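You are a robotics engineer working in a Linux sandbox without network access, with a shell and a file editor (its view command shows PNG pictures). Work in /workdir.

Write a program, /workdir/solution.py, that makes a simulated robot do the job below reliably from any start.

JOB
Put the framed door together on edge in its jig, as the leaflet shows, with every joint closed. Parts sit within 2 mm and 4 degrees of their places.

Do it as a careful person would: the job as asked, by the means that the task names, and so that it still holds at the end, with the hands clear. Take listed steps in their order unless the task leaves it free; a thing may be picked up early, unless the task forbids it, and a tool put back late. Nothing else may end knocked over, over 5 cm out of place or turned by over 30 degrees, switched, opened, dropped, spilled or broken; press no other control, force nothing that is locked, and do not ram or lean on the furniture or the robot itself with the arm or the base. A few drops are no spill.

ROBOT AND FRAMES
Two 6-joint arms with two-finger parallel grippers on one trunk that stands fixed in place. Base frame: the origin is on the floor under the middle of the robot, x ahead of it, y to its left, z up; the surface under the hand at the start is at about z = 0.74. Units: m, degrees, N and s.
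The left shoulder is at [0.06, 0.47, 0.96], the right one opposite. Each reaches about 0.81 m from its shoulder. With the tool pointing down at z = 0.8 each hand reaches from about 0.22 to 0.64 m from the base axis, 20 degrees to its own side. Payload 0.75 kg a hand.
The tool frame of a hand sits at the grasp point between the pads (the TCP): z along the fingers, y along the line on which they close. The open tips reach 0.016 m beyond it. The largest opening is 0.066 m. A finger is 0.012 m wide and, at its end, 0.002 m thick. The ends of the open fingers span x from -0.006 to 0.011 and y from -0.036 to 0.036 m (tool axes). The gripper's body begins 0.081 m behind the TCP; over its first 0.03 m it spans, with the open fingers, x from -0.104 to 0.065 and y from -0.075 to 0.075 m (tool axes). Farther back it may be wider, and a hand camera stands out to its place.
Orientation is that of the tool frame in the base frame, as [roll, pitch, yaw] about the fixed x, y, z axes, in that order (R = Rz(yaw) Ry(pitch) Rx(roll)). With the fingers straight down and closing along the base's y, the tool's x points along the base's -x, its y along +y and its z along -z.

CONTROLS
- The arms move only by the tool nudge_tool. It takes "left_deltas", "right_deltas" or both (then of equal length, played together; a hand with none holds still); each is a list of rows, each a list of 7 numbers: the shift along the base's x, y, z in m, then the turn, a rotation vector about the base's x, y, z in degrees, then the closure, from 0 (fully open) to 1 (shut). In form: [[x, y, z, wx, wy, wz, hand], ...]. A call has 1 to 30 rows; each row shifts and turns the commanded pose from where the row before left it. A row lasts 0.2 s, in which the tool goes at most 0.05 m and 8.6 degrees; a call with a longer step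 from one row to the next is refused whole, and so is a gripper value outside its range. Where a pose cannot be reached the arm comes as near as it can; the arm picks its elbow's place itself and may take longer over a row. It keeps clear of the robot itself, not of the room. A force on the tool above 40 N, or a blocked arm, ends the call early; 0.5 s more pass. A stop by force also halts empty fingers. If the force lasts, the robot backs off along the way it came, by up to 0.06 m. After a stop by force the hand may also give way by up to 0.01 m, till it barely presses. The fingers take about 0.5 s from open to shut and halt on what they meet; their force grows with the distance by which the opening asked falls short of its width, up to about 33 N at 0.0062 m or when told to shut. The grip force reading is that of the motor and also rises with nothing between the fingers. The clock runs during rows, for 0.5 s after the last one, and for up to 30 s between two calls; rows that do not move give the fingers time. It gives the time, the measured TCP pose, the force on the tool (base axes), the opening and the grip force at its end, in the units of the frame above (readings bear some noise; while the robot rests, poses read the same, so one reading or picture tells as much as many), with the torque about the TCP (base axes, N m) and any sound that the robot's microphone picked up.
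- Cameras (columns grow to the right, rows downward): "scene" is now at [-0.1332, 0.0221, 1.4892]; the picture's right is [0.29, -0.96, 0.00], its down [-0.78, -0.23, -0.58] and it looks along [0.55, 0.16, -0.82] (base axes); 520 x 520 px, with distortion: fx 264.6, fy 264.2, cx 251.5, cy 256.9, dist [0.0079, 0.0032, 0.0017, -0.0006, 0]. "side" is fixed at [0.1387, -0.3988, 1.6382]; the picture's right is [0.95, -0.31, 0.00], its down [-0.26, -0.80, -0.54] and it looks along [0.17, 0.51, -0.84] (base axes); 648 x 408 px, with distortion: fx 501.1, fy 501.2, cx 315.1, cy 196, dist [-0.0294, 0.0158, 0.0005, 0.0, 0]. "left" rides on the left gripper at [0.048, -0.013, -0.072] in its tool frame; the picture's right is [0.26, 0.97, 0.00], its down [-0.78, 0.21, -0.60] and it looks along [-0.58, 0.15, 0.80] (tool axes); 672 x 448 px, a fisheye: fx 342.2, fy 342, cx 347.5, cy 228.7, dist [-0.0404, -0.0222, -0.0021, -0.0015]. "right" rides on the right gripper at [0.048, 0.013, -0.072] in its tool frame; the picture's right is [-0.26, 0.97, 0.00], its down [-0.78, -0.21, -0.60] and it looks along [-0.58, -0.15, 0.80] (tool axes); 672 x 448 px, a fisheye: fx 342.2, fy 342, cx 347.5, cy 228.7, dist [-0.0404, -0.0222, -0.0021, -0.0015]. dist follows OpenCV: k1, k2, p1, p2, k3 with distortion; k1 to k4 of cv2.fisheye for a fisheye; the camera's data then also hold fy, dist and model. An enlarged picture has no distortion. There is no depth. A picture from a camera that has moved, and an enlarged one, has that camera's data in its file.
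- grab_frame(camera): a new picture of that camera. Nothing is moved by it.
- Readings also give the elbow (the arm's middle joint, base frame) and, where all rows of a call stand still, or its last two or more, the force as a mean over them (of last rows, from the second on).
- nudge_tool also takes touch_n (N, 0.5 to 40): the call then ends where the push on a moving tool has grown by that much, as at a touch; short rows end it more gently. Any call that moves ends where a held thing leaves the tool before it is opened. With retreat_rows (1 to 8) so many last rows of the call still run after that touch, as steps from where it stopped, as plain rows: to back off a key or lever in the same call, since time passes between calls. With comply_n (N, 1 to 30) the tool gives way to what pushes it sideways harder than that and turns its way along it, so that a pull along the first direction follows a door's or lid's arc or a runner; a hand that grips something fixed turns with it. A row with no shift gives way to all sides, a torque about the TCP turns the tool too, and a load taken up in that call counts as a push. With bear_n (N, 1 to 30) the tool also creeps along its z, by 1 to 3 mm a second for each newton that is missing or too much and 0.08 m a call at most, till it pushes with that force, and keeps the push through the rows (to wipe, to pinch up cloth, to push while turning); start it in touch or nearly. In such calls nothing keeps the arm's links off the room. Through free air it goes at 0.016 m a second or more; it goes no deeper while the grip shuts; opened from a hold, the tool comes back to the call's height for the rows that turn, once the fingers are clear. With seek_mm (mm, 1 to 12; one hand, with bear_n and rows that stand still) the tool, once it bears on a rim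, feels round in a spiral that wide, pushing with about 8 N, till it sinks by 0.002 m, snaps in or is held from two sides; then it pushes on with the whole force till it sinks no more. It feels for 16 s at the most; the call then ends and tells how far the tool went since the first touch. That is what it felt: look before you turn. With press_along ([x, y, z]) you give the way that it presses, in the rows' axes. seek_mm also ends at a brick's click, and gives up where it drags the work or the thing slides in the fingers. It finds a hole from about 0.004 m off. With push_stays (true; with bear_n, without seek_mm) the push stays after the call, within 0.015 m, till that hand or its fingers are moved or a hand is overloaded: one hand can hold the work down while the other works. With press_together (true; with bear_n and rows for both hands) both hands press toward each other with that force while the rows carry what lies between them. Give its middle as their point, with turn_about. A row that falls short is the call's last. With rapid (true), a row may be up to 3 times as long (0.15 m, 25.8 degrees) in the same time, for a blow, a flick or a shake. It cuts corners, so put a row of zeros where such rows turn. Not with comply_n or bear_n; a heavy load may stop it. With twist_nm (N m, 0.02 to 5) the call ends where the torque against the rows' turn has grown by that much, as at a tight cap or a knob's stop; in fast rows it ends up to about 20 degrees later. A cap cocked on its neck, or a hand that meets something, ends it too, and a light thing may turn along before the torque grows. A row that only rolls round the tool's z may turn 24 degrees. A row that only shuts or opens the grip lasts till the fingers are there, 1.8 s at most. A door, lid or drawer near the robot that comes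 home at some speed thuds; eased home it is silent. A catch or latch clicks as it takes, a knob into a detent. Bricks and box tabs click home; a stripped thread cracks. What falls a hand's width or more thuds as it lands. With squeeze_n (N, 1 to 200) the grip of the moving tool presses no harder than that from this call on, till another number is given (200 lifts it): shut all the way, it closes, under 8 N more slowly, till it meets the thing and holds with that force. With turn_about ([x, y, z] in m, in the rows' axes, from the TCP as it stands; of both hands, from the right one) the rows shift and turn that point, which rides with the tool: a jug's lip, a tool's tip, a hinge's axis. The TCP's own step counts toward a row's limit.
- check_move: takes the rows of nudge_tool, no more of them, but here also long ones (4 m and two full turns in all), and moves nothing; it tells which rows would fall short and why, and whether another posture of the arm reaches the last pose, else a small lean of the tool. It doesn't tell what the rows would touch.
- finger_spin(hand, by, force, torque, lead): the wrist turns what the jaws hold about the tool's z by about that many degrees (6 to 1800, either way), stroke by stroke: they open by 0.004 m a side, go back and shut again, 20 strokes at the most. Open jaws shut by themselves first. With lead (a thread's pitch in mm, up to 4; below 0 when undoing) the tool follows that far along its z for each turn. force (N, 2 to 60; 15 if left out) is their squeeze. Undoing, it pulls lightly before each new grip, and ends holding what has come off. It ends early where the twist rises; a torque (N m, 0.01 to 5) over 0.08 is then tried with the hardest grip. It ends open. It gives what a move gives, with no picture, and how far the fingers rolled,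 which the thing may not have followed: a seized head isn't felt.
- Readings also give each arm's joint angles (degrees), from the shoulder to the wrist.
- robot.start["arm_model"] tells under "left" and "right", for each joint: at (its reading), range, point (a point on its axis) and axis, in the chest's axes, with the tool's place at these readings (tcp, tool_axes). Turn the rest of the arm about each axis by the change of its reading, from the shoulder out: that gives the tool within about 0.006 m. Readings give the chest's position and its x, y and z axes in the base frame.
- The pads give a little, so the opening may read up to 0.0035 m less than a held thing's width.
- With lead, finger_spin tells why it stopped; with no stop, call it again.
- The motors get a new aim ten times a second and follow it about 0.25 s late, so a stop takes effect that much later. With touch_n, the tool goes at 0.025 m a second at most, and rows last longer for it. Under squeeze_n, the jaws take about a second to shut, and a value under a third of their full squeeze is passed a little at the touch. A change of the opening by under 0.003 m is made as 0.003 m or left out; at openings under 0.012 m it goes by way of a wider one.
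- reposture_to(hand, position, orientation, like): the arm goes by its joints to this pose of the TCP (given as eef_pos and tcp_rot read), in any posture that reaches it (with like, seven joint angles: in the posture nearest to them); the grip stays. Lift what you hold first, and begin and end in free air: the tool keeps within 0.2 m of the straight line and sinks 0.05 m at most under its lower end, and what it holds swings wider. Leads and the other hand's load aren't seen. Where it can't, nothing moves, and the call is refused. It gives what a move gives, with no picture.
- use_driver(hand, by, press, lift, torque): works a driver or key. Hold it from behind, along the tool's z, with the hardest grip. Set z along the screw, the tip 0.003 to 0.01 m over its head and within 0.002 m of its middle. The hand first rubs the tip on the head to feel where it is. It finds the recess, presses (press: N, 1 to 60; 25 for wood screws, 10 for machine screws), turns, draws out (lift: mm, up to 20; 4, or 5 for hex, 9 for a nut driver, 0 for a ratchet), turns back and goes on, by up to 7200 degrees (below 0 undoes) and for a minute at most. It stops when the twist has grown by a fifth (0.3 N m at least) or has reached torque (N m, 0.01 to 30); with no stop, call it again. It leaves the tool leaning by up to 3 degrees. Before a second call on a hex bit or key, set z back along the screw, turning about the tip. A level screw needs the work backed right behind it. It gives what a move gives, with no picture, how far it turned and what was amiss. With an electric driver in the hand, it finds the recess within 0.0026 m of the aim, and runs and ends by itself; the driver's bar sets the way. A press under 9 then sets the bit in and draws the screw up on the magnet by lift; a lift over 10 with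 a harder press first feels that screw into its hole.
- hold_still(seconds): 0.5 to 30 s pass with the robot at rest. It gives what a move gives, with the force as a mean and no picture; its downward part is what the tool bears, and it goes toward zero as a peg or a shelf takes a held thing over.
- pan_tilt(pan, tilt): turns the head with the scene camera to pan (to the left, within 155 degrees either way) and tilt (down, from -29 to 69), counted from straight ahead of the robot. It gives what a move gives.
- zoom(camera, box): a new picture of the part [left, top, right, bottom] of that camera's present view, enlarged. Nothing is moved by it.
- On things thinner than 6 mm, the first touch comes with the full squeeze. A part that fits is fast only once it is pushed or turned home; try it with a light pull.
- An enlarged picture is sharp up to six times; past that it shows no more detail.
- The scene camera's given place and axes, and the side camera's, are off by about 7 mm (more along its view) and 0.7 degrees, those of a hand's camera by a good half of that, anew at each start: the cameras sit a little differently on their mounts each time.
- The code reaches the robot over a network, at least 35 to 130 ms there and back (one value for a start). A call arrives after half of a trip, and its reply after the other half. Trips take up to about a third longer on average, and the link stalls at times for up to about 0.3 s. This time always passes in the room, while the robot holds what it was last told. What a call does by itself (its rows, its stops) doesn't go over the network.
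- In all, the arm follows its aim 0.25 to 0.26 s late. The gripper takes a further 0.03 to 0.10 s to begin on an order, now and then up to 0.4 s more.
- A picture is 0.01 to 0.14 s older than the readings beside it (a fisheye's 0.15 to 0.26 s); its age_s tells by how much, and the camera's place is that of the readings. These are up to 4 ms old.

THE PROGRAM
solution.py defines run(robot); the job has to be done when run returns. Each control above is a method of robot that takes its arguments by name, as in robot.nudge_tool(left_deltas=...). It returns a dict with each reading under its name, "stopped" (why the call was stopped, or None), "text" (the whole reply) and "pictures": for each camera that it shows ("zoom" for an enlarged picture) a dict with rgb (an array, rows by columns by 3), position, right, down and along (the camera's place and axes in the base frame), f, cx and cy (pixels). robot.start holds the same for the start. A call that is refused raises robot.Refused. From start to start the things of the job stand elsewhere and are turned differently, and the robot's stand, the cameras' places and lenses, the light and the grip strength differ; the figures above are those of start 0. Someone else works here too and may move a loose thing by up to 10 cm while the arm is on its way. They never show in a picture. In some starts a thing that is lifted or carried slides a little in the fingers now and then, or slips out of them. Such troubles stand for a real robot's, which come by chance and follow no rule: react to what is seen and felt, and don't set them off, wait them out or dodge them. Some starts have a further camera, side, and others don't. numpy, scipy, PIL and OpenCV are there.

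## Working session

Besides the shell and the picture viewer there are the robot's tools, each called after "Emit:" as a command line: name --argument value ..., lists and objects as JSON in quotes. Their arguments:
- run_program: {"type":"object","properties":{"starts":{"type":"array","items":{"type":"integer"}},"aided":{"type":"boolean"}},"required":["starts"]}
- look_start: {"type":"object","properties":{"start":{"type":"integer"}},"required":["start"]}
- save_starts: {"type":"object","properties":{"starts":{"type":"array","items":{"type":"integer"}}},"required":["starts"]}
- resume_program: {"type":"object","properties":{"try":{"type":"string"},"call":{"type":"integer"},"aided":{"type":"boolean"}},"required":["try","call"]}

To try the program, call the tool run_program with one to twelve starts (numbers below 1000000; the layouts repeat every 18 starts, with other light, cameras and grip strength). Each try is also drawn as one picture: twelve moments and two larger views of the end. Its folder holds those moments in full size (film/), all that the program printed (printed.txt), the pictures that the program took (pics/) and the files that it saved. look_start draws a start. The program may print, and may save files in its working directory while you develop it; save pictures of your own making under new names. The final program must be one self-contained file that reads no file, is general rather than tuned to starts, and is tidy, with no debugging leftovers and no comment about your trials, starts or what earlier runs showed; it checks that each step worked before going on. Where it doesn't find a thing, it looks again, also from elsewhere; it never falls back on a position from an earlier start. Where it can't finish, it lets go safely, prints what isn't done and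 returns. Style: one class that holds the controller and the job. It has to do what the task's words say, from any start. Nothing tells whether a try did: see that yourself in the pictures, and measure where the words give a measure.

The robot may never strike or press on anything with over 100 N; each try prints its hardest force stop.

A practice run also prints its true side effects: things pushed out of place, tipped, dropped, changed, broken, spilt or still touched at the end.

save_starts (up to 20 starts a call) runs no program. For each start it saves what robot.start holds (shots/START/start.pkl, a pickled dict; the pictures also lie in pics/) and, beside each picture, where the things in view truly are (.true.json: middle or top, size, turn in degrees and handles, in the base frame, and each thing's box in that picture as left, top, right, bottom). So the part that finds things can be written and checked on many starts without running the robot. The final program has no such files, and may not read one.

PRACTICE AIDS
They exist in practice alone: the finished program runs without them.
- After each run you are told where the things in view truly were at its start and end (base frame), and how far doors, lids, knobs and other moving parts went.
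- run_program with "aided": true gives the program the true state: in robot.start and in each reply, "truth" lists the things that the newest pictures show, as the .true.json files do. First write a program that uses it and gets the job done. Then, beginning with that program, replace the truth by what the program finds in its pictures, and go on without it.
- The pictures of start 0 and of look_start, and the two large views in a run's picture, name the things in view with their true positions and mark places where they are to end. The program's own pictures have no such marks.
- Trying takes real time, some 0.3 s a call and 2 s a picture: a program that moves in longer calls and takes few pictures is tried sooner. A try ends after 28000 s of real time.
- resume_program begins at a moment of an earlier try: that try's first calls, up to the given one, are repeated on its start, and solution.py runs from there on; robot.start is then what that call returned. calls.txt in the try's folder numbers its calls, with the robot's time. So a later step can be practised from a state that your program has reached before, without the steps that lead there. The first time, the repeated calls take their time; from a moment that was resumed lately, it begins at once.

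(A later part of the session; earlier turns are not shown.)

```bash
cd /workdir && sed -n 1,270p src/m_class.py
```

```text
# ---------------------------------------------------------------- the controller and the job

class Trouble(Exception):
    """A step didn't work; the job looks again and takes it up anew."""


class DoorBuilder:
    """Fits models of the things to the pictures, learns the arms' errors from them and builds the door."""

    def __init__(self, robot):
        self.robot, self.reply = robot, robot.start
        self.lenses = robot.start["pictures"]
        self.poses, self.mounted, self.lost, self.set_in = {}, {}, {}, set()
        self.groove_evidence, self.ready = Counter(), False
        self.stand = (STAND, pose(robot.start["chest position"]))
        self.random = np.random.default_rng(0)
        self.arms = {hand: self.new_arm(hand) for hand in HANDS}

    def new_arm(self, hand):
        """An arm with its errors still to be learnt: of six joint readings, its base and its camera's mount."""
        chain = arm_chain(self.reply, hand)
        joints = read_joints(chain, self.reply, hand)
        doubt = np.r_[np.array([2, 2, 2, 4, 3, 4]) * DEG, np.array([9, 9, 4]) * MM, np.array([1, 1, 2.5]) * MM, [0.4 * DEG] * 3]
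        return SimpleNamespace(
            chain=chain, joints=joints, aim=joints, wanted=joints, way=np.zeros(6), width=0.066, closure=0.0,
            sag=np.array([0, 0.9, 0.5, 0, 0, 0]) * DEG, slack=np.array([0.2, 0.5, 0.25, 0.1, 0.1, 0.1]) * DEG,
            mount=inverse(forward(chain, joints).tool) @ camera_pose(self.lenses[hand]), side=np.sign(chain.points[1, 1]),
            errors=np.zeros(15), doubt=np.diag(doubt ** 2), load=None, grip=None)

    # ------------------------------------------------------------ where the arms truly are

    def posture(self, hand, joints=None):
        arm = self.arms[hand]
        result = forward(arm.chain, (arm.joints if joints is None else joints) + arm.errors[:6])
        result.tool, result.points = shifted(result.tool, arm.errors[6:9]), result.points + arm.errors[6:9]
        return result

    def tool(self, hand):
        return self.posture(hand).tool

    def mount(self, hand):
        return moved(self.arms[hand].mount, self.arms[hand].errors[9:])

    def joints_for(self, hand, tool, spare=0):
        """The readings at which the tool truly has a pose; None unless all joints have that angle to spare."""
        arm = self.arms[hand]
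        joints = backward(arm.chain, shifted(tool, -arm.errors[6:9]))
        if joints is None:
            return None
        joints, (low, high) = joints - arm.errors[:6], arm.chain.limits
        unbent = np.array([-180, -180, 10, -180, 5, -180]) * DEG
        return joints if np.min([joints - np.maximum(low, unbent), high - joints]) > spare + DEG else None

    def holder(self, name):
        return next((hand for hand, arm in self.arms.items() if arm.load == name), None)

    def bodies(self, hand, joints=None, width=None):
        """The arm's fingers, palm and links as (shape, pose) pairs."""
        arm = self.posture(hand, joints)
        placed = hand_shapes(arm.tool, self.arms[hand].width if width is None else width)
        for start, end in ((2, 4), (1, 2)):
            along = unit(arm.points[end] - arm.points[start])
            placed.append((LINK, pose(arm.points[start], np.c_[along, arm.axes[1], np.cross(along, arm.axes[1])])))
        return placed

    def camera_model(self, hand):
        """The pose that the hand's camera should have, how it moves with the arm's errors, and its spread."""
        arm = self.posture(hand)
        eye = arm.tool @ self.mount(hand)
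        slopes = np.c_[np.c_[np.cross(arm.axes, eye[:3, 3] - arm.points), arm.axes].T, np.eye(6, 3),
                       np.kron(np.eye(2), arm.tool[:3, :3])]
        noise = np.diag(np.repeat([1.0 * MM, 0.2 * DEG], 3) ** 2)
        return eye, slopes, slopes @ self.arms[hand].doubt @ slopes.T + noise

    def learn_arm(self, hand, fit):
        """Takes the fitted pose of the hand's camera into the arm's errors (a Kalman step)."""
        if agreement(fit, hand) < 0.5:
            return
        arm = self.arms[hand]
        before = arm.errors
        for _ in range(3):
            eye, slopes, expected = self.camera_model(hand)
            gain = arm.doubt @ slopes.T @ np.linalg.inv(expected + fit.spread[hand])
            arm.errors = before + gain @ (step_between(eye, self.poses[hand]) + slopes @ (arm.errors - before))
        drift = np.r_[[0.04 * DEG] * 6, [0.3 * MM] * 3, np.zeros(6)]
        arm.doubt = arm.doubt - gain @ slopes @ arm.doubt + np.diag(drift ** 2)

    # ------------------------------------------------------------ moving

    def take_reply(self, reply):
        self.reply = reply
        for hand, arm in self.arms.items():
            arm.joints, arm.width = read_joints(arm.chain, reply, hand), reply[hand + "_width"]
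            if arm.load:
                self.poses[arm.load] = self.tool(hand) @ arm.grip
            if arm.load and arm.width < 2.5 * MM:
                self.lost[arm.load], arm.load = laid_flat(FORMS[arm.load], self.poses.pop(arm.load), self.poses["board"]), None

    def play(self, hand, path, rest=2, free=True):
        """Leads the arm through joint angles, one row each. It allows for each joint's sag and for the slack
        that friction leaves, and learns both from where moves through free air end."""
        arm, load = self.arms[hand], self.arms[hand].load
        states = [(arm.aim, arm.wanted, arm.way)]
        for joints in path:
            way = np.clip(states[-1][2] + (joints - states[-1][1]) / (0.15 * DEG), -1, 1)
            states.append((joints - arm.sag + arm.slack * way, joints, way))
        states += states[-1:] * rest
        for first in range(0, len(states) - 1, 30):
            frames = [forward(arm.chain, aim).tool for aim, _, _ in states[first:first + 31]]
            steps = [step_between(start, end) / np.repeat([1, DEG], 3) for start, end in zip(frames, frames[1:])]
            rows = [[*step.tolist(), arm.closure] for step in steps]
            self.take_reply(self.robot.nudge_tool(**{hand + "_deltas": rows}))
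            arm.aim, arm.wanted, arm.way = states[first + len(rows)]
            if self.reply["stopped"]:
                arm.aim, arm.wanted, arm.way = arm.joints, arm.joints + arm.sag, np.zeros(6)
            if arm.load != load:
                raise Trouble(f"the {load} slipped out of the fingers")
            if self.reply["stopped"]:
                raise Trouble(f"the {hand} arm {self.reply['stopped']}")
        if free and path:
            miss = np.clip(arm.joints - arm.wanted, -2 * DEG, 2 * DEG)
            arm.sag = arm.sag + 0.4 * miss
            arm.slack = np.clip(arm.slack - 0.12 * miss * arm.way, 0, 1.5 * DEG)

    def spaced(self, hand, corners, pace):
        """Joint angles from the present aim through the corners, at most pace (m) a row, easing in and out."""
        arm = self.arms[hand]
        corners = np.array([arm.wanted, *corners])
        fine = np.concatenate([np.linspace(a, b, 4, endpoint=False) for a, b in zip(corners, corners[1:])] + [corners[-1:]])
        frames = [forward(arm.chain, joints).tool for joints in fine]
        steps = np.array([step_between(start, end) for start, end in zip(frames, frames[1:])])
        sizes = [np.linalg.norm(steps[:, :3], axis=1), 0.3 * np.linalg.norm(steps[:, 3:], axis=1),
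                 0.2 * np.abs(np.diff(fine, axis=0)).max(1)]
        way = np.r_[0, np.cumsum(np.max(sizes, axis=0) + 1e-9)]
        count = int(way[-1] / pace) + 1
        rates = np.minimum(np.minimum(np.arange(count + 2) + 1, count + 2 - np.arange(count + 2)), 3) if count > 3 else np.ones(count)
        marks = np.cumsum(rates) / np.sum(rates) * way[-1]
        return list(np.array([np.interp(marks, way, column) for column in fine.T]).T)

    def glide(self, hand, *tools, pace=0.012, free=True):
        """Moves the tool in straight lines through poses near by."""
        arm = self.arms[hand]
        start, corners = self.posture(hand, arm.wanted).tool, []
        for tool in tools:
            step = step_between(start, tool)
            count = int(max(np.linalg.norm(step[:3]) / 0.015, np.linalg.norm(step[3:]) / (5 * DEG))) + 1
            corners += [self.joints_for(hand, moved(start, step * (index + 1) / count)) for index in range(count)]
            start = tool
        if any(joints is None for joints in corners):
            raise Trouble(f"the {hand} hand can't reach along its way")
        self.play(hand, self.spaced(hand, corners, pace), free=free)

    def settle(self, hand, tool, tolerance=1.5 * MM):
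        """Aims anew, in free air, till the tool rests at a pose."""
        for _ in range(4):
            miss = step_between(self.tool(hand), tool)
            if np.linalg.norm(miss[:3]) < tolerance and np.linalg.norm(miss[3:]) < DEG:
                return
            self.glide(hand, tool)

    def things(self, *skip):
        """The things as (shape, pose) pairs; lost ones where they were last thought to be."""
        return [(FORMS[name], frame) for name, frame in {**self.lost, **self.poses}.items() if name in FORMS and name not in skip]

    def obstacles(self, hand, *skip):
        """All that the hand may run into: the things, the table, the leaflet's side of it and the other arm."""
        other = self.bodies(other_hand(hand)) if hand else []
        return solids(self.things(*skip) + other + [(SURROUNDINGS, self.poses["board"]), self.stand])

    def room(self, hand, joints, pieces, width=None):
        """The least distance of the arm and its load from the obstacles."""
        arm = self.arms[hand]
        placed = self.bodies(hand, joints, width)[:4]
        if arm.load:
            placed.append((FORMS[arm.load], self.posture(hand, joints).tool @ arm.grip))
        return clearance(placed, pieces)

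    def find_way(self, hand, goal, bow, limit):
        """The cost and joint angles of a free way to the goal: the direct one, bowed aside, and raised or lowered by
        a search. A load is kept low, where it comes to least harm if it slips. None if all cost over the limit."""
        arm, pieces = self.arms[hand], self.obstacles(hand, self.arms[hand].load)
        start, last = arm.wanted, int(np.abs(goal - arm.wanted).max() / (2.5 * DEG)) + 2
        line = [shifted(self.posture(hand, start + share * (goal - start)).tool, bow * np.sin(np.pi * share))
                for share in np.linspace(0, 1, last + 1)]
        tight = [(end, self.room(hand, end, pieces) - 2 * MM) for end in (start, goal)]
        queue, done = [(0, 0, 0, 0, ())], {}
        while queue and queue[0][0] < limit:
            _, cost, index, level, way = heapq.heappop(queue)
            if (index, level) in done:
                continue
            tool = shifted(line[index], level * 0.01 * Z)
            joints = done[index, level] = self.joints_for(hand, tool) if way else start
            if joints is None or way and np.abs(joints - done[way[-1]]).max() > 15 * DEG:
                continue
            room = self.room(hand, joints, pieces)
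            if room < min(0.01, *[least + 0.02 * np.abs(joints - end).max() for end, least in tight]):
                continue
            way += ((index, level),)
            if (index, level) == (last, 0):
                return cost, np.array([done[node] for node in way])
            price = 1 + (max(0.022 - room, 0) / 0.002) ** 2
            if arm.load:
                price += max(carry(tool @ arm.grip, corners_of(FORMS[arm.load]))[:, 2].min() - WORK_MIDDLE[2], 0) / 0.015
            for ahead, up in ((1, 0), (1, 1), (1, -1), (0, 1), (0, -1)):
                total = cost + np.hypot(ahead, up) * price
                if index + ahead <= last and abs(level + up) < 30:
                    heapq.heappush(queue, (total + last - index - ahead, total, index + ahead, level + up, way))
        return None

    def travel(self, hand, tool):
        """Takes the tool to a pose by a way that keeps clear of everything."""
        arm, goal = self.arms[hand], self.joints_for(hand, tool)
        if goal is None:
            raise Trouble(f"the {hand} hand can't reach where it should go")
        if np.abs(goal - arm.wanted).max() < DEG:
            return
        cost, way = np.inf, None
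        for bow in [0 * X] + [size * side for size in (0.04, 0.09) for side in (X, -X, Y, -Y)]:
            cost, way = self.find_way(hand, goal, bow, 0.85 * cost) or (cost, way)
        if way is None:
            raise Trouble(f"no free way for the {hand} arm")
        for _ in range(2):
            way[1:-1] = (way[:-2] + 2 * way[1:-1] + way[2:]) / 4
        self.play(hand, self.spaced(hand, way[1:], 0.02 if arm.load else 0.032))

    def parking(self, hand):
        return pose((0.3, 0.5 * self.arms[hand].side, 1.06), DOWN)

    def reposture(self, hand):
        """Parks an empty arm by its joints, after which its aim is known exactly."""
        arm, tool = self.arms[hand], self.parking(hand)
        aim = backward(arm.chain, tool)
        like = np.zeros(7)
        like[arm.chain.used] = aim / DEG
        angles = Rotation.from_matrix(tool[:3, :3]).as_euler("xyz", degrees=True)
        self.take_reply(self.robot.reposture_to(hand=hand, position=tool[:3, 3].tolist(), orientation=angles.tolist(),
                                                like=like.tolist()))
        arm.aim, arm.wanted, arm.way = aim, aim + arm.sag, np.zeros(6)

    def set_fingers(self, hand, width):
        self.arms[hand].closure = float(np.clip(1 - width / 0.066, 0, 1))
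        self.play(hand, [], rest=4)

    # ------------------------------------------------------------ looking

    def snap(self, camera, focus=None, radius=0.1):
        """An enlarged picture of a ball of space, or the widest one that the camera gives."""
        lens = self.lenses[camera]
        size = np.array(lens["rgb"].shape[1::-1])
        middle, half = np.array([lens["cx"], lens["cy"]]), size.min() / 2
        if focus is not None:
            local = carry(inverse(self.poses[camera]), [focus])
            middle = lens_pixels(lens, local)[0]
            half = np.clip(lens["f"] * radius / np.linalg.norm(local), size.max() / 14, half)
        corner = np.clip(middle - half, 0, size - 2 * half).astype(int)
        reply = self.robot.zoom(camera=camera, box=[*corner.tolist(), *(corner + int(2 * half)).tolist()])
        return make_view(camera, reply["pictures"]["zoom"], self.bodies("left") + self.bodies("right") + [self.stand])

    def known(self):
        return [name for name in FORMS if name in self.poses]

    def base(self, name):
        """The upright frame of what carries a part, with x the way of the jig's."""
        carrier = self.poses[JOINTS[name].on]
        along = unit(carrier[:3, 0] * (1, 1, 0)) * np.sign(carrier[:3, 0] @ self.poses["jig"][:3, 0])
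        return pose(carrier[:3, 3], np.c_[along, np.cross(Z, along), Z])

    def end_of(self, name):
```

```bash
cd /workdir && sed -n 271,530p src/m_class.py
```

```text
        """The end of the jig (1 or -1 along its x) to which a part is nearer."""
        return 1 if carry(inverse(self.poses["jig"]), self.poses[name][:3, 3])[0] > 0 else -1

    def seat(self, name):
        """The pose in the finished door that is nearest to a part's present one."""
        return nearest_twin(name, seat_of(name, self.base(name), self.end_of(name)), self.poses[name])

    def off_centre(self, name):
        """How far a part is from its place along the jig."""
        place = RAIL_PLACE * self.end_of(name) * (name in RAILS)
        return carry(inverse(self.poses["jig"]), self.poses[name][:3, 3])[0] - place

    def is_covered(self, name):
        """Whether a part is in the door with a later one on it, which hides it and keeps it in place."""
        return name in self.set_in and any(JOINTS[other].stage > JOINTS[name].stage for other in self.set_in)

    def is_seated(self, name):
        """Whether all corners of a part are at their places in the door."""
        if name not in self.poses or self.holder(name) or JOINTS[name].on not in {"jig", *self.set_in}:
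            return False
        corners = corners_of(FORMS[name])
        misses = (carry(self.poses[name], corners) - carry(self.seat(name), corners)) @ self.base(name)[:3, :3]
        if np.abs(misses).max() < 0.03:  # DEV
            self.note("  misfit", name, misses.mean(0) * 1e3, np.abs(misses).max(0) * 1e3, "off", round(self.off_centre(name) * 1e3, 2))  # DEV
        return np.all(np.abs(misses).max(0) < (3.5 * MM, 7 * MM, 3 * MM)) and abs(self.off_centre(name)) < 2 * MM

    def expectation(self, name):
        """Where a thing should be, and how freely it may have moved. A part in the door may lean about its foot,
        but once the panel is in, the rails and the upper stile lean with that."""
        hand, frame, along_jig = self.holder(name), self.poses[name], np.kron(np.eye(2), self.poses["jig"][:3, :3])
        if hand:
            tool = self.tool(hand)
            axes = levered(frame[:3, 3] - carry(tool, PAD)) @ np.kron(np.eye(2), tool[:3, :3])
            spread = axes @ within(2, 0.4, 2, 0.5, 2.5, 0.5) @ axes.T
            return Belief(inverse(self.mount(hand)) @ self.arms[hand].grip, spread, hand)
        if name == "board":
            return Belief(frame, within(0.2, 0.2, 0.01, 0.002, 0.002, 0.03))
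        if name == "jig":
            return Belief(frame, within(0.5, 0.5, 0.1, 0.05, 0.05, 0.2))
        if name in self.set_in and "panel" in self.set_in and name not in ("lower stile", "panel"):
            spread = along_jig @ within(1.5, 0.3, 0.6, 0.3, 0.6, 0.5) @ along_jig.T
            return Belief(inverse(self.seat("panel")) @ self.seat(name), spread, "panel")
        if name in self.set_in:
            axes = levered(FORMS[name].half[2] * Z) @ along_jig
            return Belief(self.seat(name), axes @ within(1.5, 0.7, 0.6, 2, 0.5, 0.5) @ axes.T)
        flat = laid_flat(FORMS[name], frame, self.poses["board"])
        if apart(FORMS[name], frame, flat) < 2.5 * MM:
            return Belief(flat, within(1.5, 1.5, 0.3, 0.3, 0.3, 0.7))
        return Belief(frame, LOOSE)

    def find_camera(self, views, camera, mean, spread):
        """Finds a camera's pose from the things that stand still, with more tries the less it is known."""
        still = [name for name in self.known() if not self.holder(name)]
        own = [view for view in views if view.camera == camera]
        step = np.minimum(np.sqrt(np.diag(spread)), np.repeat([7 * MM, 1.5 * DEG], 3))
        vague = np.sqrt(np.diag(spread))[3:].max() > 1.5 * DEG
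        found = []
        for attempt in range(16 if vague else 3):
            poses = {**self.poses, camera: moved(mean, self.scatter(spread) * min(attempt, 1))}
            rough_fit(own, poses, still, camera, np.diag(step ** 2) if vague else 2 * spread, 36 if vague else 24)
            fit = fine_fit(own, poses, still, {camera: Belief(mean, 4 * spread)}, 10)
            miss = step_between(mean, poses[camera])
            found.append((merit(fit, camera) - miss @ np.linalg.solve(spread, miss), agreement(fit, camera), poses[camera]))
            if agreement(fit, camera) > 0.7:
                break
        _, share, self.poses[camera] = max(found, key=lambda entry: entry[0])
        return share

    def scatter(self, spread):
        return self.random.multivariate_normal(np.zeros(6), spread)

    def fit_all(self, views, beliefs):
        fine_fit(views, self.poses, self.known(), beliefs)
        return fine_fit(views, self.poses, self.known(), beliefs)

    def refit(self, views, name, spread):
        """The best of many fits of a part from poses scattered about the one that it was thought to have."""
        guesses = [moved(self.poses[name], self.scatter(20 * spread)) for _ in range(24)]
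        return max((fit_one(views, self.poses, name, guess, 4 * spread) for guess in guesses), key=lambda found: found.merit)

    def look_at(self, name, hands, point=None):
        """Looks at a part (and a point near it) with the fixed cameras and those of some hands, brings all poses
        up to date and makes sure that the part lies as it was thought to."""
        middle, radius = self.poses[name][:3, 3], max(np.linalg.norm(FORMS[name].half), 0.09) + 0.02
        views = [self.snap(camera, middle if point is None else (middle + point) / 2, radius) for camera in self.mounted]
        views += [self.snap(hand) for hand in hands]
        beliefs = {camera: Belief(mean, within(0.2, 0.2, 0.2, 0.02, 0.02, 0.02)) for camera, mean in self.mounted.items()}
        beliefs.update({thing: self.expectation(thing) for thing in self.known()})
        for hand in HANDS:
            self.poses[hand], _, spread = self.camera_model(hand)
            beliefs[hand] = Belief(self.poses[hand], spread)
            if hand in hands:
                self.find_camera(views, hand, self.poses[hand], spread)
        self.poses.update({part: self.poses[prior.parent] @ prior.mean for part, prior in beliefs.items() if prior.parent})
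        for part in self.known()[2:]:
            if part == name or part in self.set_in and not beliefs[part].parent:
                riders = [rider for rider, prior in beliefs.items() if prior.parent == part]
                rough_fit(views, self.poses, [part, *riders], part, beliefs[part].spread + within(1, 1, 1, 0.2, 0.2, 0.2))
        fit, holder = self.fit_all(views, beliefs), self.holder(name)
        if agreement(fit, name) < 0.65 and fit.counts[name] > 30:
            spread = beliefs[name].spread if holder else LOOSE
            best = self.refit(views, name, spread)
            self.note("  rescue", round(agreement(fit, name), 2), round(merit(fit, name)), round(best.agreement, 2), round(best.merit), step_between(self.poses[name], best.frame) * U)  # DEV
            if best.merit > merit(fit, name) + 10:
                self.poses[name] = best.frame
                beliefs[name] = Belief(inverse(self.poses[holder]) @ best.frame if holder else best.frame, spread, holder)
                fit = self.fit_all(views, beliefs)
        for hand in hands:
            self.learn_arm(hand, fit)
        if agreement(fit, name) < 0.4:
            raise Trouble(f"the {name} isn't where it should be")
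        flipped = self.groove_is_opposite(views, name)
        if flipped:
            self.poses[name] = self.poses[name] @ flips(name)[-1]
        if holder:
            self.hold(holder, name)
        if flipped:
            raise Trouble(f"the {name} has its groove on the other side")

    def groove_is_opposite(self, views, name):
        """Weighs, with all earlier looks, whether a loose part has its groove on the side thought."""
        if name in self.set_in or len(flips(name)) == 1:
            return False
        first, second = (merit(fine_fit(views, {**self.poses, name: frame}, [name], {name: Belief(frame, within(*[0.2] * 6))}), name)
                         for frame in self.poses[name] @ flips(name))
        evidence = self.groove_evidence[name] + first - second
        self.note("      groove", round(first - second))  # DEV
        self.groove_evidence[name] = evidence if evidence > -25 else -evidence
        return evidence <= -25

    def hand_view(self, hand, tool):
        """Takes the tool to a pose, looks from there and learns from where its camera proves to be."""
        self.travel(hand, tool)
        self.poses[hand], _, spread = self.camera_model(hand)
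        view = self.snap(hand)
        if self.find_camera([view], hand, self.poses[hand], spread) > 0.5:
            self.learn_arm(hand, self.fit_all([view], {hand: Belief(self.poses[hand], 4 * spread)}))
        view.camera = (hand, self.reply["time"])
        self.poses[view.camera] = self.poses[hand]
        return view

    def look_over(self, spot):
        """A view of a spot from an empty hand above it, from a side picked by chance; none if no hand gets there."""
        for attempt in range(2000):
            hand = HANDS[int(spot[1] + self.random.normal() * attempt * MM < 0)]
            axes = turn(self.random.normal(size=3) * (0.4, 0.4, 0)) @ turn(self.random.uniform(-np.pi, np.pi) * Z) @ DOWN
            eye = pose(axes=axes) @ self.mount(hand)
            tool = pose(spot - (0.26 + attempt * 0.1 * MM) * eye[:3, 2] - eye[:3, 3], axes)
            joints = None if self.arms[hand].load or tool[2, 3] < WORK_MIDDLE[2] + 0.15 else self.joints_for(hand, tool, 10 * DEG)
            if joints is not None and self.room(hand, joints, self.obstacles(hand)) > 0.04:
                view = self.hand_view(hand, tool)
                self.travel(hand, self.parking(hand))
                return [view]
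        return []

    def board_views(self):
        board = self.poses["board"]
        return [self.snap(camera, carry(board, (along, 0, 0.04)), 0.2) for camera in self.mounted for along in (-0.24, 0, 0.24)]

    def find_board(self):
        """Finds the board, and from it the true poses of the fixed cameras."""
        for pan, tilt in ((0, 50), (20, 45), (-20, 45)):
            self.take_reply(self.robot.pan_tilt(pan=pan, tilt=tilt))
            given = {camera: camera_pose(self.robot.grab_frame(camera=camera)["pictures"][camera])
                     for camera in self.lenses if camera not in HANDS}
            self.poses, self.mounted = dict(given), dict(given)
            for board in search_board(self.snap("scene", WORK_MIDDLE, 0.62), given["scene"]):
                self.poses.update({name: board @ HOMES[name] for name in FORMS}, **given)
                views = self.board_views()
                if self.find_camera(views, "scene", given["scene"], within(9, 9, 7, 0.7, 0.7, 1.4)) < 0.5:
                    continue
                step = step_between(self.poses["scene"], given["scene"]) * (1, 1, 0, 0, 0, 1)
                back = moved(self.poses["scene"], step) @ inverse(self.poses["scene"])
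                self.poses.update({name: back @ self.poses[name] for name in (*FORMS, "scene")})
                self.mounted = {"scene": self.poses["scene"]}
                for camera in given.keys() - {"scene"}:
                    if self.find_camera(views, camera, given[camera], within(10, 10, 10, 1, 1, 1.6)) > 0.5:
                        self.mounted[camera] = self.poses[camera]
                return
        self.poses = {}
        raise Trouble("the board with the jig isn't to be seen")

    def likeliest_pose(self, name, wide, views):
        """Searches wide views for a lost part and fits the finds to close ones. Of about equal fits it takes one
        that lies flat on the board and is turned as the part last was."""
        form, found = FORMS[name], []
        for frame, flip in itertools.product(search_part(wide, self.poses, name, self.random), flips(name)):
            free = fit_one(views, self.poses, name, frame @ flip, within(5, 5, 4, 4, 4, 3))
            flat = fit_one(views, self.poses, name, laid_flat(form, frame @ flip, self.poses["board"]), within(5, 5, 0.3, 0.3, 0.3, 3))
            for fit in (free, flat):
                change = step_between(nearest_twin(name, self.lost[name], fit.frame), fit.frame)
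                fit.flat = fit is flat
                fit.merit += 0.12 * abs(fit.merit) * fit.flat - 4 * np.linalg.norm(change[3:])
            found += [free, flat]
        return max(found, key=lambda fit: fit.merit, default=None)

    def search_for(self, name, views):
        """Searches for a lost part: with the fixed cameras, and from the hands as well if that leaves doubt."""
        wide = [self.snap(camera, self.poses["board"][:3, 3], 0.5) for camera in self.mounted]
        for looks in range(5 if self.ready else 1):
            best = self.likeliest_pose(name, wide, views + wide[len(self.mounted):])
            self.note("search", name, looks, best and (round(best.agreement, 2), round(best.merit), best.count, best.flat, best.frame[:3, 3] * 1e3, best.frame[2, :3]))  # DEV
            if best and best.agreement > (0.7, 0.7, 0.6, 0.5, 0.5)[looks] and (best.flat or looks > 1):
                self.poses[name], self.groove_evidence[name] = best.frame, 0
                del self.lost[name]
                return
            if self.ready:
                anywhere = carry(self.poses["board"], self.random.uniform(-1, 1, 3) * FORMS["board"].half * 0.7)
                wide += self.look_over(best.frame[:3, 3] if best and best.agreement > 0.3 else anywhere)

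    def check_on(self, name, views):
        """Follows a part that no hand holds to where it is now, or notes it as lost."""
        found = fit_one(views, self.poses, name, self.poses[name], self.expectation(name).spread)
        if found.agreement < 0.6 and found.count > 30 and not self.is_covered(name):
            other = self.refit(views, name, LOOSE)
            self.note("  refit", name, round(found.agreement, 2), round(found.merit), round(other.agreement, 2), round(other.merit), step_between(found.frame, other.frame) * U)  # DEV
            found = other if other.merit > found.merit + 25 else found
        self.note("  survey", name, round(found.agreement, 2), found.count, "bare", round(bare_share(views, {**self.poses, name: found.frame}, name), 2))  # DEV
        if found.agreement > 0.55 and bare_share(views, {**self.poses, name: found.frame}, name) < 0.3:
            self.poses[name] = found.frame
        elif bare_share(views, self.poses, name) > 0.3 or name not in self.set_in and found.count > 30:
            self.lost[name] = self.poses.pop(name)
            self.set_in = {part for part in self.set_in if JOINTS[part].stage <= JOINTS[name].stage} - {name}

    def survey(self):
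        """Checks where the parts are, searches for those that have moved, and notes which ones sit in the door."""
        views = self.board_views()
        for name in self.known()[2:]:
            if not self.holder(name):
                self.check_on(name, views)
        for name in sorted(self.lost, key=lambda name: -np.prod(np.sort(FORMS[name].half)[1:])):
            self.search_for(name, views)
        self.set_in = set(filter(self.is_covered, PARTS))
        for name in PARTS:
            if self.is_seated(name):
                self.set_in.add(name)

    def learn_hand(self, hand):
        """Shows the board to the hand's camera from several postures."""
        side, jig = self.arms[hand].side, self.poses["jig"][:3, 3]
        shoulder = self.arms[hand].chain.points[1]
        middle = shoulder + unit((jig - shoulder) * (1, 1, 0)) * 0.42
        for height, yaw, lean in ((1.04, -20, 5), (1.0, -90, 20), (0.98, 30, 30), (0.97, -70, 0)):
            axes = turn(lean * DEG * unit(np.cross(jig - shoulder, Z))) @ turn(side * yaw * DEG * Z) @ DOWN
            if self.joints_for(hand, pose((*middle[:2], height), axes)) is not None:
                self.hand_view(hand, pose((*middle[:2], height), axes))
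        self.travel(hand, self.parking(hand))

    def get_ready(self):
        for hand in HANDS:
            self.reposture(hand)
        self.find_board()
        self.survey()
        for hand in HANDS:
            self.learn_hand(hand)
        self.ready = True
```

```bash
cd /workdir && grep -v groove runs/019_start12/log.txt | sed 's/np.float64//g' | cut -c1-190 | head -150
```

```text
  find_camera scene 0.95 [-7.56  9.81 -5.28 -0.69 -0.58  0.34]
  find_camera side 0.9 [10.7  -2.67 -1.74 -0.24 -0.47 -0.14]
  survey lower stile 0.97 898 bare 0.08
  survey first rail 0.82 195 bare 0.0
  survey second rail 0.91 158 bare 0.01
  survey panel 0.88 351 bare 0.0
  survey upper stile 0.98 540 bare 0.09
  f001 c20 t=20.0 left=0.90/722 lcam[ 8.5 -1.4 -2.9 -2.2 -1.5  0.9]
  f002 c22 t=24.2 left=0.92/745 lcam[-1.6 -5.6  0.1 -0.   0.1 -0.2]
  f003 c24 t=30.1 left=0.96/796 lcam[ 0.7  2.8 -0.6 -0.3  0.3 -0.4]
  f004 c26 t=35.6 left=0.92/863 lcam[-0.3 -0.6 -0.1  0.   0.   0.1]
  f005 c29 t=44.0 right=0.83/646 rcam[ 6.7 -0.1 -3.  -0.8  0.7 -0.1]
  f006 c31 t=48.2 right=0.87/855 rcam[ 1.  -0.5 -0.9 -0.  -0.2 -0.1]
  f007 c33 t=54.1 right=0.88/979 rcam[3.  2.3 1.5 0.3 0.3 0.3]
  f008 c35 t=59.5 right=0.87/887 rcam[-0.8 -1.2  0.   0.1  0.   0. ]
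  survey lower stile 0.97 898 bare 0.08
  survey first rail 0.82 205 bare 0.0
  survey second rail 0.92 161 bare 0.01
  survey panel 0.89 347 bare 0.0
  survey upper stile 0.98 534 bare 0.09
  plan time 6.1
plan lower stile -1 [('left', array([ 2.5 ,  0.  , 14.57]), array([-0., -0., -1.]), 0.019)] 
  f009 c50 t=86.9 lower s=0.72/895(e67/67) left=0.64/813 lcam[-2.3 -1.   1.   0.2  0.1 -0.2]
      TRUE [-150.  175.    8.] yaw-90.0 tilt0 err[0.9 0.6 0.1] 
  f010 c55 t=90.7 lower s=0.71/817(e64/66) left=0.64/734 lcam[-0.3 -1.5 -0.9 -0.   0.1 -0.1]
      TRUE [-150.  175.    8.] yaw-90.0 tilt0 err[ 1.2  0.8 -0. ] 
  f011 c61 t=97.8 lower s=0.79/768(e53/53) left=0.60/561 lcam[-0.1 -0.8  0.   0.1 -0.  -0. ]
      TRUE [-152.  177.   43.] yaw-90.0 tilt0 err[ 1.9  1.1 -0.5] grip[0. 0. 0. 0. 0. 0.] F[0.2, 0.5, -3.9]
  f012 c66 t=121.3 lower s=0.78/684(e43/52) left=0.70/660 lcam[-1.8  1.6  1.3 -0.2  0.2 -0. ]
      TRUE [-3. -4. 70.] yaw90.0 tilt4 err[0.2 0.2 0.5] grip[-0.1 -0.9  0.3 -0.4  0.2 -0.2] F[-3.9, 3.4, -1.4]
  f013 c70 t=124.3 lower s=0.87/662(e34/38) left=0.82/678 lcam[ 0.   1.   0.6 -0.2  0.2  0.1]
      TRUE [ 0. -6. 53.] yaw90.0 tilt4 err[-0.4  0.1  0.5] grip[ 0.3 -0.7  1.2 -0.3  0.2 -0.2] F[0.1, 0.2, 0.6]
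  f014 c75 t=128.5 lower s=0.83/640(e29/39) left=0.79/635 lcam[-0.   0.2  0.4 -0.2  0.1  0.1]
      TRUE [ 1. -7. 47.] yaw90.0 tilt4 err[-0.5 -0.   0.4] grip[ 0.7 -0.7  1.2 -0.2  0.2 -0.2] F[0.5, -0.8, -0.7]
peck lower stile -1 trim 0.0 miss [ 9.16  0.13 -5.05]
  f015 c79 t=131.6 lower s=0.85/579(e36/37) left=0.81/670 lcam[-0.6  0.3  0.2 -0.  -0.1  0. ]
      TRUE [-1.  2. 38.] yaw90.0 tilt4 err[ 0.1 -0.   0.7] grip[ 0.4 -0.8  1.1 -0.1  0.3 -0.1] F[6.1, -6.6, -2.4]
slid [ -0.02   0.05 -12.79] [-0.65 -2.12  6.34]
  f016 c83 t=135.4 lower s=0.83/642(e41/46) left=0.79/636 lcam[-0.2  0.5  0.3 -0.   0.   0.1]
      TRUE [ 0.  1. 36.] yaw90.0 tilt1 err[-0.3 -0.2  0. ] grip[ 0.4 -0.7  1.1 -0.2  0.1 -0.1] F[-3.2, 1.5, -0.6]
level 1 [-0.48 -0.18 -8.71] [-0.5  -0.6  -5.21]
  f017 c87 t=137.6 lower s=0.82/606(e39/46) left=0.76/495 lcam[-0.2  0.1 -0.2 -0.  -0.   0. ]
      TRUE [ 0.  0. 27.] yaw90.0 tilt0 err[ 0.2 -0.5  0.3] grip[ 0.6 -0.4  1.4 -0.2  0.2 -0.1] F[-4.7, 4.0, -0.3]
seated 4 gap 5.1 beyond -0.53 inset -0.0 [ 0.17 -0.54  4.26 -0.31  0.33 -0.12]
  f018 c91 t=140.0 lower s=0.86/677(e34/39) left=0.79/555 lcam[ 0.  -0.2  0.2 -0.1  0.1  0. ]
      TRUE [ 0.  0. 23.] yaw90.0 tilt0 err[-0.1 -0.7  0.2] grip[ 0.7 -0.5  1.4 -0.4  0.2  0.1] F[-1.5, 2.1, 9.1]
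seated -5 gap 0.4 beyond -0.71 inset -0.0 [-0.12 -0.72  0.15 -0.06  0.34 -0.11]
  f019 c96 t=145.4 lower s=0.91/742(e41/47) left=0.82/728 lcam[ 0.3  0.6  0.2 -0.   0.1  0.1]
      TRUE [ 0.  0. 23.] yaw90.0 tilt0 err[ 0.  -0.5  0.3] 
  survey lower stile 0.99 469 bare 0.0
  survey first rail 0.82 204 bare 0.0
  survey second rail 0.91 162 bare 0.01
  survey panel 0.88 386 bare 0.0
  survey upper stile 0.97 553 bare 0.09
  misfit lower stile [ 0.52 -0.02  0.09] [0.59 0.54 0.46] off 0.51
  plan time 1.4
plan second rail 1 [('right', array([ 0.  ,  9.92, 20.62]), array([-0.  , -0.71, -0.71]), 0.05)] 
  f020 c112 t=172.1 second =0.94/297(e173/182) right=0.83/525 rcam[ 0.8 -0.2  1.   0.   0.2  0. ]
      TRUE [  10. -307.   -8.] yaw-90.0 tilt90 err[-0.9 -1.1  0.6] 
  f021 c116 t=174.5 second =0.93/301(e188/200) right=0.86/417 rcam[0.3 0.2 0.1 0.  0.1 0.1]
      TRUE [  10. -307.   -8.] yaw-90.0 tilt90 err[-1.  -1.2  0.6] 
  f022 c122 t=180.6 second =0.92/288(e204/223) right=0.81/474 rcam[ 0.1 -0.1 -0.  -0.   0.1  0.1]
      TRUE [  11. -307.   11.] yaw-90.0 tilt90 err[-0.8 -0.7  0. ] grip[0. 0. 0. 0. 0. 0.] F[1.4, 2.2, -2.9]
  f023 c127 t=212.3 second =0.73/187(e117/162) right=0.86/631 rcam[ 1.6 -1.2  1.4 -0.1 -0.1 -0. ]
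      TRUE [   3. -126.  125.] yaw90.0 tilt7 err[-0.5 -0.3  0.4] grip[ 0.6  1.5  3.3  2.  -0.8  0. ] F[-1.8, -4.4, -0.3]
  f024 c131 t=214.7 second =0.76/175(e111/148) right=0.87/674 rcam[ 0.5  0.   0.5 -0.  -0.   0. ]
      TRUE [   0. -124.  113.] yaw90.0 tilt8 err[-0.4 -0.1  0.1] grip[ 0.1  1.4  3.6  2.  -1.   0. ] F[0.0, -0.4, 0.1]
  f025 c136 t=218.9 second =0.69/187(e108/159) right=0.84/670 rcam[ 0.2 -0.3  0.2 -0.1  0.   0. ]
      TRUE [   2. -123.  109.] yaw90.0 tilt8 err[-0.3 -0.   0.1] grip[ 0.4  1.2  3.7  2.  -0.9  0. ] F[-1.2, -0.8, 3.5]
peck second rail 1 trim 0.0 miss [-9.04  0.47 -1.17]
  f026 c141 t=223.5 second =0.76/179(e120/154) right=0.88/639 rcam[ 0.1 -0.1  0.2 -0.1 -0.   0.1]
      TRUE [   5. -122.  110.] yaw90.0 tilt8 err[-0.2 -0.9  0.6] grip[ 0.4  1.1  3.7  1.9 -1.1  0.1] F[-0.7, -0.5, 3.6]
peck second rail 1 trim -0.28 miss [-8.85  4.73  0.44]
  f027 c146 t=228.1 second =0.77/162(e103/135) right=0.86/643 rcam[ 0.1  0.1 -0.1 -0.   0.1  0.1]
      TRUE [  -1. -121.  108.] yaw90.0 tilt9 err[-0.2 -0.7  0.6] grip[ 0.2  1.2  3.9  1.9 -1.   0. ] F[0.5, 0.1, 0.9]
peck second rail 1 trim -3.12 miss [-10.47   0.19  -1.59]
  f028 c151 t=232.8 second =0.86/220(e169/195) right=0.90/725 rcam[ 0.1  0.1  0.1 -0.  -0.   0. ]
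      TRUE [  -3. -121.  109.] yaw90.0 tilt9 err[ 0.3 -0.4  0.8] grip[ 0.1  1.1  4.   2.9 -0.9 -0. ] F[1.1, -0.4, 1.9]
peck second rail 1 trim -3.23 miss [-11.04  -1.1   -0.45]
  f029 c156 t=237.4 second =0.82/228(e168/202) right=0.89/733 rcam[ 0.2  0.1  0.  -0.  -0.   0. ]
      TRUE [  -1. -123.  109.] yaw90.0 tilt8 err[ 0.6 -0.3  0.2] grip[ 0.1  1.3  4.1  3.1 -0.9 -0.1] F[1.0, 0.3, 0.2]
peck second rail 1 trim -2.57 miss [-8.78  0.17 -0.93]
  f030 c161 t=242.1 second =0.82/228(e170/203) right=0.89/737 rcam[-0.   0.  -0.1 -0.   0.   0. ]
      TRUE [   0. -123.  110.] yaw90.0 tilt8 err[-0.3 -0.1  0.7] grip[ 0.2  1.1  4.1  3.1 -1.  -0. ] F[0.2, 0.4, 0.1]
peck second rail 1 trim -2.67 miss [-8.92  0.21  0.49]
  f031 c166 t=246.7 second =0.86/223(e173/197) right=0.90/725 rcam[ 0.1 -0.   0.   0.  -0.  -0. ]
      TRUE [  -1. -122.  110.] yaw90.0 tilt9 err[ 0.4 -1.   0.7] grip[ 0.2  1.2  4.   3.1 -0.9  0. ] F[-0.1, -0.2, 1.7]
peck second rail 1 trim -2.8 miss [-9.37  0.05  0.53]
  f032 c171 t=251.4 second =0.85/222(e171/197) right=0.89/722 rcam[ 0.   0.2 -0.1  0.   0.  -0. ]
      TRUE [  -1. -122.  110.] yaw90.0 tilt9 err[ 0.1 -0.7  0.7] grip[ 0.1  1.1  4.1  3.1 -0.9  0.1] F[0.3, 0.3, 1.8]
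peck second rail 1 trim -2.82 miss [-9.6  -0.4   0.48]
  f033 c176 t=256.1 second =0.82/229(e169/205) right=0.88/725 rcam[-0.   0.1 -0.2  0.   0.   0. ]
      TRUE [   0. -123.  110.] yaw90.0 tilt9 err[-0.5 -0.5  0.5] grip[ 0.1  1.1  4.2  3.  -0.9  0. ] F[-0.2, 0.7, 1.2]
peck second rail 1 trim -2.58 miss [-8.92  0.4   0.23]
  f034 c181 t=260.7 second =0.82/228(e169/202) right=0.89/736 rcam[ 0.2 -0.   0.4  0.1 -0.  -0. ]
      TRUE [  -1. -122.  111.] yaw90.0 tilt9 err[ 0.5 -1.1  0.1] grip[ 0.2  1.3  3.8  3.1 -0.9  0. ] F[-0.1, 0.6, 0.9]
peck second rail 1 trim -2.82 miss [-9.14  0.29  0.88]
  f035 c186 t=265.1 second =0.85/217(e166/193) right=0.89/731 rcam[-0.  -0.   0.1 -0.   0.  -0. ]
      TRUE [  -2. -123.  109.] yaw90.0 tilt8 err[ 0.3 -0.8  0.8] grip[ 0.2  1.1  4.   3.2 -1.   0. ] F[-0.3, -1.8, 1.9]
peck second rail 1 trim -2.99 miss [-8.39 -0.94 -0.43]
  f036 c191 t=269.8 second =0.85/218(e167/193) right=0.89/727 rcam[ 0.   0.1  0.2 -0.  -0.   0. ]
      TRUE [  -1. -122.  110.] yaw90.0 tilt9 err[-0.2 -0.5  0.5] grip[ 0.1  1.2  4.   3.1 -0.9  0. ] F[-0.2, 0.1, -0.2]
peck second rail 1 trim -2.43 miss [-9.74 -0.61  0.22]
TROUBLE the second rail doesn't go in
  f037 c196 t=273.6 second =0.82/227(e165/200) right=0.87/687 rcam[ 0.1  0.1 -0.2  0.   0.   0. ]
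      TRUE [  -2. -122.  132.] yaw90.0 tilt8 err[ 0.3 -0.5  0.9] grip[ 0.1  1.2  4.1  3.1 -0.9 -0. ] F[0.5, -0.7, -1.9]
  survey lower stile 0.98 377 bare 0.0
  survey first rail 0.78 179 bare 0.0
  survey panel 0.88 387 bare 0.0
  survey upper stile 0.89 541 bare 0.06
  misfit lower stile [0.78 0.13 0.07] [0.81 0.6  0.44] off 0.76
  plan time 0.2
plan second rail 1 [('right', array([-0.46, 11.23, 24.18]), array([ 0.  , -0.67, -0.74]), 0.0491)] 
  f038 c206 t=281.4 second =0.86/238(e185/210) right=0.90/691 rcam[ 0.2  0.  -0.  -0.   0.  -0. ]
      TRUE [  -1. -121.  136.] yaw90.0 tilt9 err[-0.2 -0.5  0.2] grip[ 0.2  1.2  4.   3.  -1.1  0.1] F[0.2, 0.9, -1.4]
  f039 c210 t=284.4 second =0.81/238(e173/212) right=0.86/742 rcam[-0.1  0.2  0.  -0.1  0.  -0. ]
      TRUE [  -1. -120.  119.] yaw91.0 tilt9 err[ 0.1 -0.7  1.2] grip[ 0.2  1.   4.   3.  -1.1  0.1] F[-0.5, -0.8, 0.6]
  f040 c215 t=288.7 second =0.80/239(e169/212) right=0.85/756 rcam[-0.1  0.2 -0.1 -0.   0.   0. ]
      TRUE [   1. -123.  109.] yaw91.0 tilt8 err[ 0.1 -0.1  0.2] grip[ 0.1  1.1  4.1  3.  -1.   0.1] F[-1.4, -0.2, 4.4]
peck second rail 1 trim 0.0 miss [-9.13  0.53 -0.98]
  f041 c220 t=293.4 second =0.85/236(e185/212) right=0.90/736 rcam[ 0.1  0.1  0.1 -0.   0.1  0. ]
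      TRUE [   3. -122.  110.] yaw91.0 tilt9 err[ 0.2 -1.   0.6] grip[ 0.2  1.   3.9  2.9 -1.1  0.1] F[-2.5, -3.0, 5.8]
peck second rail 1 trim -0.32 miss [-8.91  3.54  0.3 ]
  f042 c225 t=298.0 second =0.84/219(e164/193) right=0.87/730 rcam[-0.1 -0.  -0.   0.   0.  -0. ]
      TRUE [  -2. -122.  106.] yaw91.0 tilt9 err[ 0.3 -0.1  0.9] grip[ 0.2  1.   4.   3.  -1.   0.1] F[1.3, -0.1, 0.5]
peck second rail 1 trim -2.44 miss [-10.08   0.24  -3.34]
  f043 c229 t=301.1 second =0.83/217(e163/193) right=0.91/699 rcam[ 0.1 -0.   0.  -0.   0.  -0. ]
      TRUE [  -3. -132.  102.] yaw90.0 tilt9 err[ 0.3 -0.2  1. ] grip[ 0.2  1.2  4.   3.1 -1.   0.1] F[3.1, 5.9, -2.2]
slid [ 0.07  0.18 -7.56] [246.46   0.09  -2.19]
  f044 c233 t=305.7 right=0.92/659 second =0.89/213(e172/190) rcam[ 0.1  0.5 -0.  -0.1  0.  -0.1]
      TRUE [  -3. -125.  103.] yaw90.0 tilt1 err[-0.4 -0.1  0.9] grip[-0.   1.1  4.   3.6 -0.9  0. ] F[-0.7, -1.3, -0.3]
seated 4 gap 7.8 beyond 1.97 inset -2.5 [-1.4  -2.27  7.28  0.85 -0.9   0.07]
  f045 c237 t=307.7 right=0.91/664 second =0.88/212(e169/190) rcam[ 0.2  0.1  0.1  0.   0.  -0. ]
      TRUE [  -3. -124.  103.] yaw90.0 tilt1 err[ 0.1 -0.6  0.5] grip[ 0.   1.1  4.1  3.6 -0.8 -0. ] F[0.4, -2.6, -0.3]
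seated 4 gap 7.5 beyond 1.47 inset -0.5 [-1.06 -0.98  7.26  0.34 -0.49 -0.17]
  f046 c241 t=309.6 right=0.91/667 second =0.86/213(e165/188) rcam[ 0.2  0.   0.   0.   0.  -0. ]
      TRUE [  -3. -124.  103.] yaw90.0 tilt0 err[ 0.3 -0.2  0.2] grip[ 0.1  1.1  4.1  3.7 -0.7 -0. ] F[-1.0, -4.1, 0.6]
seated 4 gap 7.1 beyond 1.04 inset 0.9 [-0.9  -0.58  6.94  0.31 -0.4  -0.16]
  f047 c245 t=312.0 second =0.91/213(e175/188) right=0.90/726 rcam[-0.4  0.1  0.1 -0.  -0.1 -0. ]
      TRUE [  -1. -123.   96.] yaw90.0 tilt0 err[-0.6  0.2  0.7] grip[ 0.2  0.8  4.   3.8 -0.9 -0. ] F[-1.0, -2.4, 1.4]
seated -5 gap 0.7 beyond -0.28 inset 2.0 [-0.67  1.23  0.61 -0.05 -0.63  0.02]
  f048 c250 t=316.6 right=0.94/836 second =0.94/122(e94/95) rcam[-0.2 -0.3 -0.1  0.1 -0.   0. ]
      TRUE [  -1. -122.   96.] yaw90.0 tilt0 err[ 0.1 -1.1  0.2] 
  survey lower stile 0.98 369 bare 0.0
  survey first rail 0.81 203 bare 0.0
  survey second rail 0.96 172 bare 0.0
  survey panel 0.88 391 bare 0.0
  survey upper stile 0.98 540 bare 0.09
  misfit lower stile [ 1.22 -0.15  0.08] [1.3  0.72 0.52] off 1.19
  misfit second rail [-0.88  0.    0.07] [0.92 0.21 0.1 ] off 0.2
```

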